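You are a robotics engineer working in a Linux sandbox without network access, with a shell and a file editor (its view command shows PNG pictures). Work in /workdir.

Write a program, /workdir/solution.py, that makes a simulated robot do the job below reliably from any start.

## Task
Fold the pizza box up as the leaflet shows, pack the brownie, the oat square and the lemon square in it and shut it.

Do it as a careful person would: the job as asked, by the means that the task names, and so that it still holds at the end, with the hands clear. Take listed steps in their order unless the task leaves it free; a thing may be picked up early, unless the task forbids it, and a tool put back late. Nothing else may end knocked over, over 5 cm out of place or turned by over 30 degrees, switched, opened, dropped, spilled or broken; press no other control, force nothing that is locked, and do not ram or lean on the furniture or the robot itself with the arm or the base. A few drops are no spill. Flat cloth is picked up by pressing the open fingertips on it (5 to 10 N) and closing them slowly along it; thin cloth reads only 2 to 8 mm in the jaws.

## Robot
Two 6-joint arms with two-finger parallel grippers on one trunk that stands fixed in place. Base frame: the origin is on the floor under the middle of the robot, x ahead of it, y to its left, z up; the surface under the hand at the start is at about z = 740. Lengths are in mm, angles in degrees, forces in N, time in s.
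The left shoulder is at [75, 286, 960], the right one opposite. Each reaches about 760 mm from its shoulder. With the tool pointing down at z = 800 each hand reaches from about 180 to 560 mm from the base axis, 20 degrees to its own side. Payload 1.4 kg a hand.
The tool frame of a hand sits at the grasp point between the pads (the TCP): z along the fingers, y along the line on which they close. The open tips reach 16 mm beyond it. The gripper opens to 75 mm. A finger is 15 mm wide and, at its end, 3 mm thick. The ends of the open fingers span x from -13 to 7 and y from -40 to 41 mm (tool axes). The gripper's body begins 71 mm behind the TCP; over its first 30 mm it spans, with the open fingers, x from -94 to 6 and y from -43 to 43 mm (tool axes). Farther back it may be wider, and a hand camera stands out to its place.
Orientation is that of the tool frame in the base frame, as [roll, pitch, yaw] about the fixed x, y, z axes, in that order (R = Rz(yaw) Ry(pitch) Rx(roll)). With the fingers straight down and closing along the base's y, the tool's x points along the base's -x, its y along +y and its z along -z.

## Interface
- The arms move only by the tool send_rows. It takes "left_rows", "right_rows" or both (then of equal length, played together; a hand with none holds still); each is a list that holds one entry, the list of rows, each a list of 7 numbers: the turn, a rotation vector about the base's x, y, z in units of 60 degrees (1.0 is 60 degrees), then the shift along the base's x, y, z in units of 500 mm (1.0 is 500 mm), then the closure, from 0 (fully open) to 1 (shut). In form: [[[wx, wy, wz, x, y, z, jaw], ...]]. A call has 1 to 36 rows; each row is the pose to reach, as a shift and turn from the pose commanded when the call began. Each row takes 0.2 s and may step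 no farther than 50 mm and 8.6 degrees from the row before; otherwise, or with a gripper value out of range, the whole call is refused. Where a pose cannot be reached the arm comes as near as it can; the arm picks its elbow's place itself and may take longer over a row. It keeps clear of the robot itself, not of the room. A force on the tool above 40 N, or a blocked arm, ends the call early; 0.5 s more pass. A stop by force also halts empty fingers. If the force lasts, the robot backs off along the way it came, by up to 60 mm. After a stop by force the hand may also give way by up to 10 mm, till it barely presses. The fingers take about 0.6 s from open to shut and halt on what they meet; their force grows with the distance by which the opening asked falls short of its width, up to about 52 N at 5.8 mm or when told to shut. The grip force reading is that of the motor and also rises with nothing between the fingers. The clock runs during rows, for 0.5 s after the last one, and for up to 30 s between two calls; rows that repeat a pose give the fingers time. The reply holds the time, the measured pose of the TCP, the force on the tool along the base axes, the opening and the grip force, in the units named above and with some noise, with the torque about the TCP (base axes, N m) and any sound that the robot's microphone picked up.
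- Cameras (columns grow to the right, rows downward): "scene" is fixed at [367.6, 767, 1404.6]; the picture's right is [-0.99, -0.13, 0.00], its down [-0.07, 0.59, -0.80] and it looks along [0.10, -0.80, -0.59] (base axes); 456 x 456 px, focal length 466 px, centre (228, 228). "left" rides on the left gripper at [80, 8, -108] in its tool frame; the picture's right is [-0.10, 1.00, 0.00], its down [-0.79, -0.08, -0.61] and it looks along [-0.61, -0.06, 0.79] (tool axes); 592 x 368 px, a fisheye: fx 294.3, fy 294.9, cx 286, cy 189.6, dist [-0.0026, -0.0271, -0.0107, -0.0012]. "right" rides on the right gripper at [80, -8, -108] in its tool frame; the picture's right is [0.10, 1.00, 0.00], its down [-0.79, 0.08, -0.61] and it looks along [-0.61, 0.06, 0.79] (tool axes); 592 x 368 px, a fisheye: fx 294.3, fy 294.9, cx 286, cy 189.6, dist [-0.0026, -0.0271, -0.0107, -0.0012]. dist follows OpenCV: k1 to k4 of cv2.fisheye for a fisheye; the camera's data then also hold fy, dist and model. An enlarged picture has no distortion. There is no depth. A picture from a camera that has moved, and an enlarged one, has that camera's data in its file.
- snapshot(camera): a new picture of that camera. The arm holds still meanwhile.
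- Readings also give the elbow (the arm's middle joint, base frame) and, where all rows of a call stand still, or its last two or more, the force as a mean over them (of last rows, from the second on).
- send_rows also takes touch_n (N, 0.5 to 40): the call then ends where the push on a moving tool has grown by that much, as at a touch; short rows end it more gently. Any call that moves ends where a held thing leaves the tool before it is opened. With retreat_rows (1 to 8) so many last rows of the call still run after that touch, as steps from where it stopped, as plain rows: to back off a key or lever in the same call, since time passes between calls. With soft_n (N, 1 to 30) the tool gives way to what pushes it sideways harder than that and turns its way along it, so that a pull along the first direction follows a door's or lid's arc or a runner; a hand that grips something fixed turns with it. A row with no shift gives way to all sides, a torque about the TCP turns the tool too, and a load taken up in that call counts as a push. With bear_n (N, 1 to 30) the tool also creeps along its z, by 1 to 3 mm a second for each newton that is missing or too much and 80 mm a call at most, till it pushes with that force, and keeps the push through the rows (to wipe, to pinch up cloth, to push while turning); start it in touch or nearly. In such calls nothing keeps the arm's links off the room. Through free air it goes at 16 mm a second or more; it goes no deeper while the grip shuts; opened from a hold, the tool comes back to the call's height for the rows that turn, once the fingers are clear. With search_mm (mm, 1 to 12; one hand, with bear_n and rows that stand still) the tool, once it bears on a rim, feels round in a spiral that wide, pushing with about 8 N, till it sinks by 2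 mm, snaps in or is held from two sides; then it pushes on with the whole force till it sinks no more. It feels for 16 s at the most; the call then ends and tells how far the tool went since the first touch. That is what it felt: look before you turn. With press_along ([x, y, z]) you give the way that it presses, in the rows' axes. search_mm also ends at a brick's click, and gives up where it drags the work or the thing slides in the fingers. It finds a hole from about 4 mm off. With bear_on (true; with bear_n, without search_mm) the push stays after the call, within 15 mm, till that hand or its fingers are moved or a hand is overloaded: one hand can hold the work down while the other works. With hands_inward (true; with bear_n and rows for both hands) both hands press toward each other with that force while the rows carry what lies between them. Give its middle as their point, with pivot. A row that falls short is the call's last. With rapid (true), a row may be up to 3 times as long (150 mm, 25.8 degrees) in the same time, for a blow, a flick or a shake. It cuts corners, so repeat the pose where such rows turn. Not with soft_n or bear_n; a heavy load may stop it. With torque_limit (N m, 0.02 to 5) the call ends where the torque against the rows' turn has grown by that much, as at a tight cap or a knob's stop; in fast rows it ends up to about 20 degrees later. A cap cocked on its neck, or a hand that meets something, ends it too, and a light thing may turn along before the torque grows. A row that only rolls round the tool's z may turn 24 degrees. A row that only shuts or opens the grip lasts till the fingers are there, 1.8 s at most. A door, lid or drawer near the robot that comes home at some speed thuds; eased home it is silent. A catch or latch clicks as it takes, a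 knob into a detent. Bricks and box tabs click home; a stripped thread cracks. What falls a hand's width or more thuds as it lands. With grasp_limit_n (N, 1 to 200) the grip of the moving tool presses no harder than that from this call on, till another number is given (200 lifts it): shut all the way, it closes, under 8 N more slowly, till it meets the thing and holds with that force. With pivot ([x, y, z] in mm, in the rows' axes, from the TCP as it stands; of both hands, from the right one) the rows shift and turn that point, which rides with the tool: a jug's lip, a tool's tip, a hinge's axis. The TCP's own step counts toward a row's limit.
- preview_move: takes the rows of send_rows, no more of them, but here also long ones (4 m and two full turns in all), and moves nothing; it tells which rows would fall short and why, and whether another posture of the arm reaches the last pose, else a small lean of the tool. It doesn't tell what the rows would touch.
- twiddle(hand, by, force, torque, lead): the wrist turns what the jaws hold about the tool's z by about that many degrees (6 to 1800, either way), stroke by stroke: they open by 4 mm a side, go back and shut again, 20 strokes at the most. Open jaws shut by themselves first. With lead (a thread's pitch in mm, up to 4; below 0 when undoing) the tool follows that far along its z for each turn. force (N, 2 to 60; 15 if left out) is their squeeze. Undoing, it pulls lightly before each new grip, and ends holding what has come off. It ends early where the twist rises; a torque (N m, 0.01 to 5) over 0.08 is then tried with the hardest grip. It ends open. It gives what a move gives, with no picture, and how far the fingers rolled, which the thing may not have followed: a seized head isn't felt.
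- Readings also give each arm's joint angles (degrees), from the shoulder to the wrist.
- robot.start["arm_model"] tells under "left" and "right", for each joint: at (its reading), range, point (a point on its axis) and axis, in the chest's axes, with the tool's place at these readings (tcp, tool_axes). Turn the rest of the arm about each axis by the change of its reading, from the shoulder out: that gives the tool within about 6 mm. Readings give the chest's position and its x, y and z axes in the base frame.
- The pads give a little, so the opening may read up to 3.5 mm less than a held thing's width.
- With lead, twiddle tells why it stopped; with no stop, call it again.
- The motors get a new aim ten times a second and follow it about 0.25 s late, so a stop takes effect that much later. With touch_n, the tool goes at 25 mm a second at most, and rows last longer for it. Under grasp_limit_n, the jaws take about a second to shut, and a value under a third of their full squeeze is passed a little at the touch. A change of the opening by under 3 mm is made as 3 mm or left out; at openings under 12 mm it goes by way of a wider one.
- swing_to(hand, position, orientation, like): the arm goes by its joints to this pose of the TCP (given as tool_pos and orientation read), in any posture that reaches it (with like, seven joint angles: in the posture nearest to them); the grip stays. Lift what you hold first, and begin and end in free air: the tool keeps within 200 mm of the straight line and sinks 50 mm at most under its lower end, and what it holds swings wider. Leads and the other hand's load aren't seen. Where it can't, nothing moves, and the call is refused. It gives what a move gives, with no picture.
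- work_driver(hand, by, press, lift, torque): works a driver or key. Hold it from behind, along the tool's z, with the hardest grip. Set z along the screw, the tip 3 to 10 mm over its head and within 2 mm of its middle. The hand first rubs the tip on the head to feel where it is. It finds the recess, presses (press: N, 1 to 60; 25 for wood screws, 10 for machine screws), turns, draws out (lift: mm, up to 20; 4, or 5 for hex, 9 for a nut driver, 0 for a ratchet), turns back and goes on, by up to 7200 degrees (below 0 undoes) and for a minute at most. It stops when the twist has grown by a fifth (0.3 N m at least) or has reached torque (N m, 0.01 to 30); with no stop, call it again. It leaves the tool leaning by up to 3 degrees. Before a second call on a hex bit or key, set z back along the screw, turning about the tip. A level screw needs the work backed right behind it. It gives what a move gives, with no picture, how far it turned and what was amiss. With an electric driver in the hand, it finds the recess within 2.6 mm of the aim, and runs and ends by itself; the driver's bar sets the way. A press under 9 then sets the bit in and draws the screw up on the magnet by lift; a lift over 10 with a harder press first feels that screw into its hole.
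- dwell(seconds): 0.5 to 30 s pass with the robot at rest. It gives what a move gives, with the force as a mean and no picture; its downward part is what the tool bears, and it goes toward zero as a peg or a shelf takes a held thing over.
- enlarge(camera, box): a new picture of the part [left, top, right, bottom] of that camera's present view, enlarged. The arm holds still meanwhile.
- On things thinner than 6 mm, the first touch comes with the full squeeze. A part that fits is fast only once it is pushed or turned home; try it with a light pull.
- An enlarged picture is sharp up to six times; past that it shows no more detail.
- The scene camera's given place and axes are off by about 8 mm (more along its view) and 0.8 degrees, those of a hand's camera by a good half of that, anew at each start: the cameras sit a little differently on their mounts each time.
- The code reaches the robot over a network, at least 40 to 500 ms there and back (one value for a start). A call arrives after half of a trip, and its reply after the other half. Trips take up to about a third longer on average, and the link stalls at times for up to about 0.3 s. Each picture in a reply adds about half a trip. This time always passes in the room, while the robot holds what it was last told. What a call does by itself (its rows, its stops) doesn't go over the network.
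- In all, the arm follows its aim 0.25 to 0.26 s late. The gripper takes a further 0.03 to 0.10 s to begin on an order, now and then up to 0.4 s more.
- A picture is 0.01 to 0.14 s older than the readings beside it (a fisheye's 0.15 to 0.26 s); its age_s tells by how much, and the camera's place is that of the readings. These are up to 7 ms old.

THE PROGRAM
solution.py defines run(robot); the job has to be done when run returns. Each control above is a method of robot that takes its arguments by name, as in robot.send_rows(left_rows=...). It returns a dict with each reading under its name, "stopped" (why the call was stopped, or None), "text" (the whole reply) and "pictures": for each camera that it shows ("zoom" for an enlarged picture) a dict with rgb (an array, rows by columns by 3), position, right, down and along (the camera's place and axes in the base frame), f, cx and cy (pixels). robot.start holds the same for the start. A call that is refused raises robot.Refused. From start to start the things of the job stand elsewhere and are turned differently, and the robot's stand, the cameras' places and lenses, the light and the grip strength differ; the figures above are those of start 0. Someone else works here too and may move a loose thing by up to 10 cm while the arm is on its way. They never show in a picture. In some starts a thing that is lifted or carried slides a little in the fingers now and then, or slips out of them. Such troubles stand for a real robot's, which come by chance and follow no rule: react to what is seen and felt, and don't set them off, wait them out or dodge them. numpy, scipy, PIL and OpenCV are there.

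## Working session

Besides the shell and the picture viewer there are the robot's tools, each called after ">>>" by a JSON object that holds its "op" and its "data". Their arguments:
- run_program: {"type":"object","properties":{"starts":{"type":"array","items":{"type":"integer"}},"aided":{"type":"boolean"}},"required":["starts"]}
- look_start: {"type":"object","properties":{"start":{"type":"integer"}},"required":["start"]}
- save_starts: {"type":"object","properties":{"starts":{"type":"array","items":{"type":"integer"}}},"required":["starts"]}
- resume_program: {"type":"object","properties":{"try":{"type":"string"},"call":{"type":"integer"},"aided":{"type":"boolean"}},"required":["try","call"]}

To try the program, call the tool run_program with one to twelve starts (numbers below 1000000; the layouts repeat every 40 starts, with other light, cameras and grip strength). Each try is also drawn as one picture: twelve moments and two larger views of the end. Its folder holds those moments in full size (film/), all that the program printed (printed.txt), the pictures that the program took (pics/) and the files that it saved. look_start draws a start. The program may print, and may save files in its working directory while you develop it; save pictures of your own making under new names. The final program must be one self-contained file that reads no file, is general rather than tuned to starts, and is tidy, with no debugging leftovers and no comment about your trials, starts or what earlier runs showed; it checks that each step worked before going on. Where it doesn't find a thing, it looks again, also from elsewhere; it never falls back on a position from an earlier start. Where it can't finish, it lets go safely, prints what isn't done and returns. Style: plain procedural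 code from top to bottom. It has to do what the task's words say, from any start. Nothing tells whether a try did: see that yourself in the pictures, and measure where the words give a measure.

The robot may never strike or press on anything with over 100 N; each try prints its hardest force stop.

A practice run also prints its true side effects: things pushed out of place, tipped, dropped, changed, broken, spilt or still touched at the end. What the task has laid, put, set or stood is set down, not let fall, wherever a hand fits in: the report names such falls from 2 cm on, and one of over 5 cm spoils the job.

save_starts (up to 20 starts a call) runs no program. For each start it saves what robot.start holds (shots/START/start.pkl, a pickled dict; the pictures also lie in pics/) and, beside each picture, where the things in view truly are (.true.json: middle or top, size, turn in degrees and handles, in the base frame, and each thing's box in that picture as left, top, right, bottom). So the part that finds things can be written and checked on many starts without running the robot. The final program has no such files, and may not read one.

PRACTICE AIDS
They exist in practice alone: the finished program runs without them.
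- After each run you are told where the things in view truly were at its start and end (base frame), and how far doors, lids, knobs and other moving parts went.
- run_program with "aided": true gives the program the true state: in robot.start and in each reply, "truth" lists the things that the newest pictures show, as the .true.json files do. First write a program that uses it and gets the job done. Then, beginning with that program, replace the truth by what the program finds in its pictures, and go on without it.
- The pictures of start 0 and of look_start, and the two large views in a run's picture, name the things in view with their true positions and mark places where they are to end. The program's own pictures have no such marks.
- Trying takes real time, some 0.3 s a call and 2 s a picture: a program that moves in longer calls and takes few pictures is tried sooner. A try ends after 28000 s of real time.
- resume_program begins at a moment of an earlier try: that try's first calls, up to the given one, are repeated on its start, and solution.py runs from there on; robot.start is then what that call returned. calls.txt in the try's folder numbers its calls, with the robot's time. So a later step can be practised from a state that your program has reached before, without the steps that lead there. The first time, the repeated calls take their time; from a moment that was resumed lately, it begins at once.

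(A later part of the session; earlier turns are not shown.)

```bash
cd /workdir && wc -l src/*.py && cat src/a_arm.py src/b_box.py
```

```text
   334 src/a_arm.py
   260 src/b_box.py
   286 src/c_see.py
   177 src/d_look.py
   518 src/e_fold.py
   407 src/f_pack.py
    47 src/g_run.py
   145 src/z_dev.py
  2174 total
"""Fold the pizza box as its leaflet shows, pack the three cakes in it and shut it.

Lengths are in mm, forces in N. The box frame has its origin on the table under the middle of the
box's floor, x across the box and y toward the lid.
"""
import re
from contextlib import suppress
from itertools import cycle, product

import cv2
import numpy as np
from scipy.ndimage import binary_opening, map_coordinates
from scipy.optimize import least_squares
from scipy.spatial import cKDTree
from scipy.spatial.transform import Rotation

HANDS = ('left', 'right')
OTHER = {'left': 'right', 'right': 'left'}
SIGN = {'left': 1, 'right': -1}
TABLE = 740.0
X_AXIS, Y_AXIS, UP = np.eye(3)
DOWN = np.diag([-1.0, 1.0, -1.0])
S = {}  # what is known just now: the robot, its arms, the box and the room round it


class Setback(Exception):
    """A move or a step did not go as planned."""


class Unfinished(Exception):
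    """The job cannot be taken further."""


def sind(a):
    return np.sin(np.radians(a))


def cosd(a):
    return np.cos(np.radians(a))


def norm(v):
    return np.linalg.norm(v, axis=-1)


def rot(w):
    w = np.asarray(w, float)
    return Rotation.from_rotvec(w.reshape(-1, 3)).as_matrix().reshape(w.shape[:-1] + (3, 3))


def turn(axis, degrees):
    return rot(np.radians(np.asarray(degrees, float))[..., None] * axis)


def rotvec(R):
    return Rotation.from_matrix(R.reshape(-1, 3, 3)).as_rotvec().reshape(R.shape[:-1])


def times(R, v):
    return (R @ np.asarray(v, float)[..., None])[..., 0]


def inverse(R):
    return np.swapaxes(R, -1, -2)


# ---------------------------------------------------------------- the arms

Q_ZERO = np.radians([0, 0, 90, 0, 90, 0])
Q_LOW = np.radians([-148, -88, 2, -88, 2, -118])
Q_HIGH = np.radians([173, 118, 175, 88, 178, 118])
JOINTS = np.array([[60, 0, 919.1], [80, 0, 960], [80, 0, 1224], [325, 0, 1284], [399, 0, 1284], [434.3, 0, 1284]])
TCP = np.array([565.3, 0, 1240])
TOOL = np.array([[0, 0, 1.0], [0, 1, 0], [-1, 0, 0]])
TIP = np.array([0, 0, 14.0])  # the fingertips in the tool frame
MASSES = [(1, 1.24, (80, 0, 1092)), (2, 0.85, (202.5, 0, 1254)), (3, 0.46, (362, 0, 1284)),
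          (4, 0.35, (434.3, 0, 1284)), (5, 0.7, (480.3, 0, 1280))]  # link, kg, place
STIFFNESS = np.array([80, 80, 80, 10, 10, 10.0])  # N m per radian
FRICTION = np.radians([0.45, 0.85, 0.55, 0.3, 0.45, 0.45])  # how far the joints trail their command
LASH = np.array([0.185, 0.03, 0.05, 0.05, 0.04, 0.08])  # how far they trail their reading, degrees
Q_USUAL = np.radians([20, 25, 85, 70, 90, 0])
# Errors of an arm, as expected and their spread. Rows: the joints' offsets, their bend per N m of weight, their play
# under it and their drift per radian (degrees); the shift and turn of the camera on its mount, and of the arm's foot.
ERRORS = np.array([[0, 0.7, -0.3, 0, 0, 0], [0, 0, 0.22, 0, 0, 0], [0, 0, 0, 0.2, 0.05, 0.35],
                   [0, 0, -0.4, -0.55, -0.4, 0], [0, 0, 0, 0, 0, 0], [5, 0, -2.5, 0, -1.2, 0]])
ERROR_SPREAD = np.array([[0.7, 0.7, 0.7, 2, 2, 2], [0, 0, 0.03, 0, 0.3, 0], [0, 0, 0, 0.2, 0, 0.3],
                         [0.3, 0.3, 0.3, 0.3, 0.3, 0.3], [3, 3, 4, 0.35, 0.35, 0.35], [15, 8, 5, 0.4, 0.6, 0]])
AS_READ = 0 * ERRORS  # the arm as the robot takes it to be


def foot(hand, errors=None):
    """Turn and shift that take an arm to its place on the trunk."""
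    shift, tilt = np.split((S['errors'][hand] if errors is None else errors)[5], 2)
    R, pivot = rot(np.radians(tilt)), np.array([60, 0, 900])
    return R, pivot - R @ pivot + shift + [0, 300 * SIGN[hand], 0]


def links(hand, q, errors=None):
    """Turn and shift of each link, and the point and direction of each joint's axis."""
    s = SIGN[hand]
    axes = np.array([[0, 0, -s], [0, 1, 0], [0, 1, 0], [0, 1, 0], [0, 0, s], [-s, 0, 0]], float)
    turns, (R, t), out = rot((q - Q_ZERO)[..., None] * axes), foot(hand, errors), []
    for i in range(6):
        point = R @ JOINTS[i] + t + 0 * q[..., :3]
        R = R @ turns[..., i, :, :]
        t = point - R @ JOINTS[i]
        out.append((R, t, point, R @ axes[i]))
    return out


def forward(hand, q, errors=None):
    R, t = links(hand, q, errors)[5][:2]
    return R @ TCP + t, R @ TOOL


def backward(hand, p, R, errors=None):
    """Joint angles for a tool pose, and their margin to the limits in degrees (below 0: out of reach)."""
    s, (R0, t0) = SIGN[hand], foot(hand, errors)
    c = (p + R @ [-44, 0, -166.3] - t0) @ R0 - [60, 0, 960]
    az = np.arctan2(c[..., 1], c[..., 0])
    ca, sa = np.cos(az)[..., None], np.sin(az)[..., None]
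    M = R0.T @ R @ TOOL.T
    m0, m1 = ca * M[..., 0, :] + sa * M[..., 1, :], ca * M[..., 1, :] - sa * M[..., 0, :]
    pitch = (np.arctan2(-M[..., 2, 0], m0[..., 0]) + np.pi / 2) % (2 * np.pi) - np.pi / 2
    r, z = np.hypot(c[..., 0], c[..., 1]) - 20 - 74 * np.cos(pitch), c[..., 2] + 74 * np.sin(pitch)
    d = np.hypot(r, z)
    upper = np.arctan2(r, z) - np.arccos(np.clip((264 ** 2 + d * d - 252.24 ** 2) / (528 * d), -1, 1))
    fore = np.arctan2(r - 264 * np.sin(upper), z - 264 * np.cos(upper)) % (2 * np.pi) - np.radians(76.24)
    q = np.stack([-s * az, upper, fore - upper + np.pi / 2, pitch - fore,
                  np.pi / 2 + s * np.arcsin(np.clip(m1[..., 0], -1, 1)), -s * np.arctan2(-m1[..., 2], m1[..., 1])], -1)
    return q, np.minimum(np.degrees(np.minimum(q - Q_LOW, Q_HIGH - q)).min(-1), (514 - d) / 2)


def torques(L, point, force):
    """Joint torques (N m) of a force at a point."""
    return np.stack([(np.cross(axis, point - at) * force).sum(-1) for _, _, at, axis in L], -1) / 1000


def weight_torques(hand, q):
    L = links(hand, q)
    return sum(torques(L, L[i][0] @ c + L[i][1], -9.81 * m * UP) * (np.arange(6) <= i) for i, m, c in MASSES)


def misreading(hand, q, lag=0.0, errors=None, tau=None):
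    """True minus read joint angles; `lag` is how far the readings are behind their command, `tau` the load."""
    offset, bend, play, drift = (S['errors'][hand] if errors is None else errors)[:4]
    tau = weight_torques(hand, q) if tau is None else tau
    return np.radians(offset + bend * tau + play * np.tanh(tau / 0.05) + drift * (q - Q_USUAL) - LASH * np.tanh(lag / 0.0026))


def read_joints(hand):
    R = Rotation.from_euler('xyz', S['reply'][hand + '_orientation'], degrees=True).as_matrix()
    return backward(hand, np.array(S['reply'][hand + '_tool_pos']), R, AS_READ)[0]


def true_joints(hand):
    q = read_joints(hand)
    lag = S[hand]['sent'] - q
    return q + misreading(hand, q, lag, tau=weight_torques(hand, q) - STIFFNESS * lag * S[hand]['F'].any())


def opening(hand):
    return S['reply'][hand + '_gripper_width']


def take_over(hand, w):
    """Go on from where the arm is read to be."""
    q = read_joints(hand)
    S[hand] = dict(sent=q, aim=q + misreading(hand, q), lead=np.zeros(6), w=w, F=np.zeros(3), off=np.zeros(3), adrift=True)


# ---------------------------------------------------------------- moving

def pose(p, R, w=None, off=TIP, F=(0, 0, 0), n=0):
    """A waypoint: the tool's point `off` is at p and pushes with F; the jaws are w apart; n rows lead there."""
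    return dict(p=np.array(p, float), R=R, w=w, off=np.array(off, float), F=np.array(F, float), n=n)


def shifted(k, by, **changes):
    return dict(k, p=k['p'] + by, **changes)


def sided(s, way):
    """A way as it is (s = 1), or its mirror image across the box for the other hand (s = -1)."""
    M, N = np.diag([s, 1, 1]), np.diag([1, s, 1])
    return [dict(k, p=M @ k['p'], R=M @ k['R'] @ N, off=N @ k['off'], F=M @ k['F']) for k in way]


def leaning(tilt, pitch, spin=180):
    """A tool turned about the upright, then leant toward the box's right and toward its front."""
    return turn(X_AXIS, tilt) @ turn(Y_AXIS, pitch) @ turn(UP, spin) @ DOWN


def on_box(way):
    c, R = S['place']
    return [dict(k, p=c + R @ k['p'], R=R @ k['R'], F=R @ k['F']) for k in way]


def tool_poses(way):
    return np.array([k['p'] - k['R'] @ k['off'] for k in way]), np.array([k['R'] for k in way])


def call(control, **arguments):
    """Use one of the robot's controls, and count the clicks that are heard meanwhile."""
    reply = getattr(S['robot'], control)(**arguments)
    S['clicks'] += reply['text'].count('click')
    return reply


def send(jobs, pace=11, resumes=3, **options):
    """Play rows of joint targets and openings, for one hand or both. Card that leaves the jaws does not end them."""
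    parts, tables = 0, {}
    for hand, rows in jobs.items():
        Q = np.vstack([S[hand]['sent'], rows[:, :6]])
        p, R = forward(hand, Q)
        parts = np.max([parts + 0 * rows[:, 0], norm(np.diff(p, axis=0)) / 44,
                        np.degrees(norm(rotvec(R[1:] @ inverse(R[:-1])))) / 7.8,
                        np.degrees(abs(np.diff(Q, axis=0))).max(1) / pace], 0)
    steps = np.concatenate([i + np.arange(1, m + 1) / m for i, m in enumerate(parts.astype(int) + 1)])
    fine = {hand: np.array([np.interp(steps, range(len(rows) + 1), np.r_[first, column]) for first, column
                            in zip(S[hand]['sent'], rows.T)] + [rows[np.ceil(steps - 1e-6).astype(int) - 1, 6]]).T
            for hand, rows in jobs.items()}
    for first in range(0, len(steps), 36):
        for hand in jobs:
            chunk = fine[hand][first:first + 36]
            (p0, R0), (p, R) = forward(hand, S[hand]['sent'], AS_READ), forward(hand, chunk[:, :6], AS_READ)
            table = np.c_[np.degrees(rotvec(R @ R0.T)) / 60, (p - p0) / 500, np.clip(1 - chunk[:, 6] / 75, 0, 1)]
            tables[hand + '_rows'] = [table.tolist()]
            S[hand].update(sent=chunk[-1, :6], w=chunk[-1, 6])
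        S['reply'] = reply = call('send_rows', **options, **tables)
        short = re.search(r'\(row (\d+): ([^;]*); short by', reply['text'])
        if reply['stopped'] and 'held thing' in reply['stopped'] and resumes:
            row = min(first + int(re.search(r'\d+', reply['stopped'])[0]), len(steps) - 1)
            pressing = {hand: np.r_[S[hand]['sent'], S[hand]['w']][None] for hand in HANDS
                        if hand not in jobs and S[hand]['F'].any()}
            for hand in HANDS:
                S[hand].update(sent=read_joints(hand), adrift=True)
            if pressing:
                send(pressing)
            return send({hand: rows[row:] for hand, rows in fine.items()}, pace, resumes - 1, **options)
        if reply['stopped'] or short:
            for hand in HANDS if reply['stopped'] else jobs:
                take_over(hand, 0 if S[hand]['w'] == 0 else opening(hand))
                if not reply['stopped']:
                    S[hand]['sent'] = fine[hand][first + int(short[1]) - 1, :6]
            S['margin'] = min(S['margin'] + 4 * ('body' in reply['text']), 18)
            raise Setback(reply['stopped'] or short[2])


def swing_true(hand):
    """After a stop or a shortfall, make the arm's command the one that is kept here."""
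    p, R = forward(hand, S[hand]['sent'], AS_READ)
    try:
        S['reply'] = call(
            'swing_to', hand=hand, position=p.tolist(), like=list(S['reply'][hand + '_joint angles']),
            orientation=Rotation.from_matrix(R).as_euler('xyz', degrees=True).tolist())
        S[hand]['adrift'] = False
    except S['robot'].Refused as refusal:
        print('Refused:', refusal)


def follow(jobs, wait=0, **options):
    """Take the arms through true joint angles, allowing for misreading and friction."""
    rows = {}
    for hand, (Q, W, push) in jobs.items():
        arm, lead = S[hand], []
        for step in np.diff(np.vstack([arm['aim'], Q]), axis=0):
            arm['lead'] = np.clip(arm['lead'] + 3 * step, -FRICTION, FRICTION)
            lead.append(arm['lead'])
        aims = np.c_[np.clip(Q - misreading(hand, Q) + lead + push, Q_LOW + 0.02, Q_HIGH - 0.02), W]
        rows[hand], arm['aim'] = np.vstack([aims] + [aims[-1]] * wait), Q[-1]
    send(rows, **options)


def overshoot(hand, Q, point, force):
    """How far the soft joints must be aimed beyond Q to push with that force."""
    push = torques(links(hand, Q), point, force) / STIFFNESS
    return push * np.minimum(1, 76 / (norm(forward(hand, Q + push)[0] - forward(hand, Q)[0]) + 1e-9))[..., None]


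def straight(hand, way, step, swing):
    """Joint angles, openings and pushes that lead straight from waypoint to waypoint."""
    arm, rows = S[hand], []
    (p, R), w, F, off = forward(hand, arm['aim']), arm['w'], arm['F'], arm['off']
    for k in way:
        start, v = p + R @ k['off'], rotvec(k['R'] @ R.T)
        far = max(norm(k['p'] - start), norm(k['p'] - k['R'] @ k['off'] - p))
        n = k['n'] or int(max(far / step, np.degrees(norm(v)) / swing, norm(k['F'] - F) / 3.5)) + 1
        w = w if k['w'] is None else k['w']
        for t in np.arange(1, n + 1) / n:
            Rt, c = rot(v * t) @ R, start + (k['p'] - start) * t
            rows.append((c - Rt @ k['off'], Rt, w, c + Rt @ (off - k['off']) * (1 - t), F + (k['F'] - F) * t))
        p, R, F, off = rows[-1][0], rows[-1][1], k['F'], k['off']
    P, R, W, touch, forces = (np.array(column) for column in zip(*rows))
    Q, margin = backward(hand, P, R)
    if margin.min() < -1:
        raise Setback('a pose is beyond the %s arm' % hand)
    return Q, W, overshoot(hand, Q, touch, forces)


def move_hands(ways, step=30, swing=6.5, **options):
    loaded = max(norm(k['F']) for hand, way in ways.items() for k in way + [S[hand]]) > 6
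    follow({hand: straight(hand, way, step, swing) for hand, way in ways.items()}, pace=6 if loaded else 11, **options)
    for hand, way in ways.items():
        S[hand].update(F=way[-1]['F'], off=way[-1]['off'])


def move(hand, way, **options):
    move_hands({hand: way}, **options)


def work(hand, way, **options):
    move(hand, on_box(way), **options)


def fingertips(hand):
    p, R = forward(hand, true_joints(hand))
    return p + R @ TIP


def touching(hand):
    """Where that point of the tool is which its last waypoint was about."""
    p, R = forward(hand, true_joints(hand))
    return p + R @ S[hand]['off']


def pushing(hand):
    """The force with which the tool pushes, from how far the joints stay behind their command."""
    q, trust = read_joints(hand), 1 / np.array([0.4, 1.3, 0.8, 0.1, 0.08, 0.08])
    p, R = forward(hand, q)
    J = torques(links(hand, q), p + R @ S[hand]['off'], np.eye(3)).T
    return np.linalg.lstsq(J * trust[:, None], STIFFNESS * (S[hand]['sent'] - q) * trust, rcond=None)[0]


# ---------------------------------------------------------------- the box

def mirrored(half):
    return half + [(-x, y) for x, y in half[::-1]]


def flipped(s, outline):
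    return [(s * x, y) for x, y in outline]


# Each panel: its parent, a point of its crease, the way out from there and its outline, all as it lies flat.
PANELS = {'floor': (None, (0, 0), (0, 1), mirrored([(76.5, 81.6), (76.5, -81.6)])),
          'front wall': ('floor', (0, -81.6), (0, -1), mirrored([(76.3, -81.6), (76.3, -128.6)])),
          'wall top': ('front wall', (0, -128.6), (0, -1), mirrored([(72.4, -128.6), (72, -135.3)])),
          'inner wall': ('wall top', (0, -135.3), (0, -1), mirrored([(72, -135.3), (69.6, -178.4)])),
          'back wall': ('floor', (0, 81.6), (0, 1), mirrored([(75.5, 128.9), (75.5, 81.6)])),
          'lid': ('back wall', (0, 128.9), (0, 1), mirrored([(72, 280.4), (72, 128.9)])),
          'lid flap': ('lid', (0, 280.4), (0, 1), mirrored([(54.8, 318.5), (66.4, 280.4)]))}
LATCHED = {'front wall': 89.4, 'wall top': 84, 'inner wall': 96, 'left side': 89.5, 'right side': 89.5,
           'left front ear': 90, 'right front ear': 90}  # the angles that the tabs in their slots fix
SIDE = {-1: 'left', 1: 'right'}
for s, name in SIDE.items():
    PANELS[name + ' side'] = ('floor', (76.5 * s, 0), (s, 0), flipped(
        s, [(76.5, 78.25), (121.9, 78.25), (121.9, -78.25), (76.5, -78.25)]))
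    PANELS[name + ' front ear'] = (name + ' side', (0, -78.25), (0, -1), flipped(
        s, [(78.6, -78.25), (119.9, -78.25), (119.8, -117.2), (109.6, -136.9), (78.6, -136.9)]))
    PANELS[name + ' back ear'] = (name + ' side', (0, 78.25), (0, 1), flipped(
        s, [(78.7, 78.25), (78.7, 131.9), (110.5, 131.9), (120, 112.4), (120, 78.25)]))
    PANELS[name + ' lid wing'] = ('lid', (72 * s, 0), (s, 0), flipped(
        s, [(72, 273), (109.7, 258.1), (109.8, 176.7), (102.6, 162.3), (94.8, 150), (86.9, 141.1), (79, 135.9),
            (72, 134.2)]))


def panel_frames(angles):
    """Turn and shift that take each panel from flat to its place in the box frame."""
    frames = {}
    for name, (parent, crease, out, _) in PANELS.items():
        R0, t0 = frames[parent] if parent else (np.eye(3), np.zeros(3))
        crease, R = np.array([*crease, 1.5]), turn(np.array([out[1], -out[0], 0.0]), angles.get(name, 0))
        frames[name] = (R0 @ R, t0 + R0 @ (crease - R @ crease))
    return frames


def spread(outline, step=8):
    """Points all over a panel."""
    P = np.array(outline, 'f4')
    grid = np.mgrid[P[:, 0].min():P[:, 0].max():step, P[:, 1].min():P[:, 1].max():step].reshape(2, -1).T
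    points = [p for p in grid if cv2.pointPolygonTest(P, (float(p[0]), float(p[1])), False) > 0]
    for a, b in zip(P, np.roll(P, 1, 0)):
        points += list(np.linspace(a, b, int(norm(b - a) / step) + 2))
    return np.c_[points, np.full(len(points), 1.5)]


PANEL_POINTS = {name: spread(panel[3]) for name, panel in PANELS.items()}


def card_points(angles, skip=()):
    return np.vstack([PANEL_POINTS[name] @ R.T + t for name, (R, t) in panel_frames(angles).items() if name not in skip])


def placed(x, y, yaw):
    return np.array([x, y, TABLE]), turn(UP, yaw)


def yaw_of(R):
    return np.degrees(np.arctan2(R[1, 0], R[0, 0]))


def spot_of(place):
    return np.array([*place[0][:2], yaw_of(place[1])])


def to_box(p):
    return (p - S['place'][0]) @ S['place'][1]


def from_box(p):
    return np.asarray(p, float) @ S['place'][1].T + S['place'][0]


# ---------------------------------------------------------------- keeping clear

# The arm as balls (x, y, z, radius): a finger and the gripper in the tool frame, the rest on its links.
FINGER = np.array([(0, 2, 8, 6), (-8, 5, -15, 13), (-15, 9, -44, 20), (-50, 10, -50, 15), (-82, 11, -56, 15)], float)
PALM = np.array([(-20, 22, -78, 24), (-68, 22, -78, 24), (-20, -22, -78, 24), (-68, -22, -78, 24), (-44, 0, -105, 32),
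                 (-44, 0, -135, 32), (-44, 0, -166, 32), (92, 0, -120, 22), (20, 0, -118, 10), (55, 0, -119, 10)], float)
LIMBS = {3: np.array([(399, 0, 1319, 40), (399, 0, 1349, 44), (325, 0, 1284, 38), (362, 0, 1314, 38)], float),
         2: np.array([(x, 0, 1284, 35) for x in (275, 225, 175, 125, 80)], float),
         1: np.array([(80, 0, z, 40) for z in (1224, 1145, 1066)], float)}
RADII = np.vstack([FINGER, FINGER, PALM, *LIMBS.values()])[:, 3]
CELL, MAP_CORNER, MAP_SHAPE = 4.0, np.array([0, -700.0]), (250, 350)  # the map of the table


def balls(hand, q, w, errors=None):
    L = links(hand, q, errors)
    R, p = L[5][0] @ TOOL, L[5][0] @ TCP + L[5][1]
    finger = FINGER[:, :3] + np.asarray(w, float)[..., None, None] * [0, 0.5, 0] + 0 * p[..., None, :]
    tool = np.concatenate([finger, finger * [1, -1, 1], PALM[:, :3] + 0 * p[..., None, :]], -2)
    limbs = [B[:, :3] @ inverse(L[i][0]) + L[i][1][..., None, :] for i, B in LIMBS.items()]
    return np.concatenate([tool @ inverse(R) + p[..., None, :]] + limbs, -2)


def aimed_balls(hand, Q, w, push=0):
    """The arm where the robot takes it to be sent."""
    return balls(hand, Q - misreading(hand, Q) + push, w, AS_READ)


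def on_map(distances, P):
    cell = np.clip(((P[..., :2] - MAP_CORNER) / CELL + 0.5).astype(int), 0, np.array(MAP_SHAPE) - 1)
    return distances[cell[..., 0], cell[..., 1]]


def off_body(hand, B):
    """Least distance of the balls from the robot's chest and shoulder."""
    d = np.minimum(np.hypot(np.maximum(B[..., 0] - 161, 0), np.maximum(B[..., 2] - 857, 0)),
                   np.hypot(B[..., 0] - 60, B[..., 1] - 300 * SIGN[hand]) - 66)
    return (d - RADII)[..., :-6].min(-1) - S['margin']


def room(B):
    """Least distance of the balls from the table and the things on it."""
    d = B[..., 2] - TABLE - 3
    d[..., [0, 1, 5, 6]] = 999
    for distances, top in S['things']:
        d = np.minimum(d, np.hypot(on_map(distances, B), np.maximum(B[..., 2] - top, 0)))
    return (d - RADII).min(-1)


def off_card(B, angles=None, skip=()):
    """Least distance of the balls from the panels that stand up."""
    P = card_points(angles or S['angles'], skip)
    P = np.vstack([from_box(P[P[:, 2] > 8]), np.zeros(3)])
    return (np.minimum(cKDTree(P).query(B, distance_upper_bound=120)[0], 120) - RADII).min(-1)


def apart(B, other):
    """Least distance of the balls from those of the other arm, in any of its poses."""
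    A, C = B.reshape(-1, 3).astype('f4'), other.reshape(-1, 3).astype('f4')
    d = np.sqrt(np.maximum((A * A).sum(1)[:, None] + (C * C).sum(1) - 2 * A @ C.T, 0))
    d -= np.tile(RADII, len(C) // len(RADII)).astype('f4')
    return (d.min(1).reshape(B.shape[:-1]) - RADII).min(-1)


def arm_now(hand):
    """The arm where it is and where it is aimed."""
    return np.array([balls(hand, S[hand]['aim'], S[hand]['w']), balls(hand, S[hand]['sent'], S[hand]['w'], AS_READ)])


def reach(hand, way):
    """Joint angles, their margins and the balls along a way, and the balls where its forces aim the arm."""
    P, R = tool_poses(way)
    Q, margin = backward(hand, P, R)
    W = [k['w'] or 0 for k in way]
    push = overshoot(hand, Q, np.array([k['p'] for k in way]), np.array([k['F'] for k in way]))
    return Q, margin, balls(hand, Q, W), aimed_balls(hand, Q, W, push)


def between(points):
    return np.vstack([np.linspace(a, b, int(np.degrees(abs(b - a).max()) / 3.5) + 2)[1:]
                      for a, b in zip(points[:-1], points[1:])])


def raised(hand, p, R, z):
    """Joint angles at the highest place up to z over a pose that the arm reaches."""
    Q, margin = backward(hand, p + np.linspace(0, max(z - p[2], 0), 9)[:, None] * UP, R + np.zeros((9, 1, 1)))
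    return Q[max(np.cumprod(margin > 2).sum() - 1, 0)]


def travel(hand, target, wait=0):
    """Go to a waypoint in free air by a route that keeps clear of everything."""
    arm, dice = S[hand], np.random.default_rng(0)
    w = arm['w'] if target['w'] is None else target['w']
    start, end = forward(hand, arm['aim']), (target['p'] - target['R'] @ target['off'], target['R'])
    goal, margin = backward(hand, *end)
    if margin < -1:
        raise Setback('a pose is beyond the %s arm' % hand)
    other, best = arm_now(OTHER[hand]), (-np.inf, None)
    for attempt in range(160):
        heights = [0, 860, 900, 950][attempt] + np.zeros(2) if attempt < 4 else dice.uniform(800, 1000, 2)
        a, b = raised(hand, *start, heights[0]), raised(hand, *end, heights[1])
        middle = (a + b) / 2 + (attempt > 3) * dice.normal(0, [0.3, 0.35, 0.25, 0.3, 0.25, 0.2])
        Q = between([arm['aim'], a, np.clip(middle, Q_LOW + 0.1, Q_HIGH - 0.1), b, goal])
        B = balls(hand, Q, max(w, arm['w']))
        tips = forward(hand, Q)[0][:, 2] - 14 - TABLE
        clear = np.min([room(B) * 2, off_body(hand, aimed_balls(hand, Q, 75)) * 2, off_card(B) * 1.5,
                        apart(B, other) - 5, tips], 0)
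        score = clear.min() - min(clear[0], clear[-1], 30)
        if score > best[0]:
            best = (score, Q)
        if score > -3:
            break
    if best[0] < -20:
        raise Setback('no clear way for the %s arm' % hand)
    p, R = forward(hand, np.vstack([arm['aim'], best[1]]))
    cost = np.cumsum(np.maximum(norm(np.diff(p, axis=0)) / 38, np.degrees(norm(rotvec(R[1:] @ inverse(R[:-1])))) / 7.2))
    at = np.linspace(0, cost[-1], int(cost[-1]) + 2)[1:]
    Q = np.array([np.interp(at, np.r_[0, cost], np.r_[first, column]) for first, column in zip(arm['aim'], best[1].T)]).T
    arm['F'], arm['off'] = np.zeros(3), target['off']
    follow({hand: (Q, [w] * len(Q), 0)}, wait=wait)
    if arm['adrift']:
        swing_true(hand)


def park(hand):
    """Take a hand out of the way, to its own side of the box."""
    y = np.clip(SIGN[hand] * S['place'][0][1] + 310, 330, 560)
    target = pose([250, y * SIGN[hand], 975], turn(UP, SIGN[hand] * (y - 300) / 6) @ DOWN, 75)
    if norm(fingertips(hand) - target['p']) > 60:
        travel(hand, target)


def lift_off(hand, height=70, w=None):
    """Stop pushing and go straight up."""
    p, R = forward(hand, S[hand]['aim'])
    top = forward(hand, raised(hand, p, R, p[2] + height))[0]
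    move(hand, [pose(p + R @ TIP, R, w, n=3), pose(top + R @ TIP, R)])


def recover():
    """After a setback: let go and lift clear, last the hand that holds the box down."""
    for hand in sorted(HANDS, key=lambda hand: norm(S[hand]['F'])):
        for _ in range(3):
            try:
                if fingertips(hand)[2] < 880 or S[hand]['F'].any():
                    lift_off(hand, w=min(opening(hand) + 20, 75) if opening(hand) > 1 else 0)
                if S[hand]['adrift']:
                    swing_true(hand)
                break
            except (Setback, S['robot'].Refused):
                take_over(hand, opening(hand))


def attempt(action, *arguments):
    """Do something, and tell whether it went through without a setback."""
    try:
        action(*arguments)
        return True
    except (Setback, S['robot'].Refused) as setback:
        print('Setback:', setback)
        recover()
        return False


def merit(hand, way, skip=None, angles=None):
    """How safely the arm goes a way on the box (under 0: not at all), and its balls on it, as reached and as aimed."""
    way = on_box(way)
    margin = backward(hand, *tool_poses(way))[1].min()
    if margin < 0:
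        return 4 * margin - 20, None
    _, _, B, aimed = reach(hand, way)
    score = min(4 * margin, 2 * room(B).min(), 2 * off_body(hand, aimed).min())
    if skip is not None and score > 0:
        score = min(score, 3 * off_card(B, angles, skip).min())
    return score, np.stack([B, aimed], 1)


def best_of(plans):
    return max(plans, key=lambda plan: plan[0])
```

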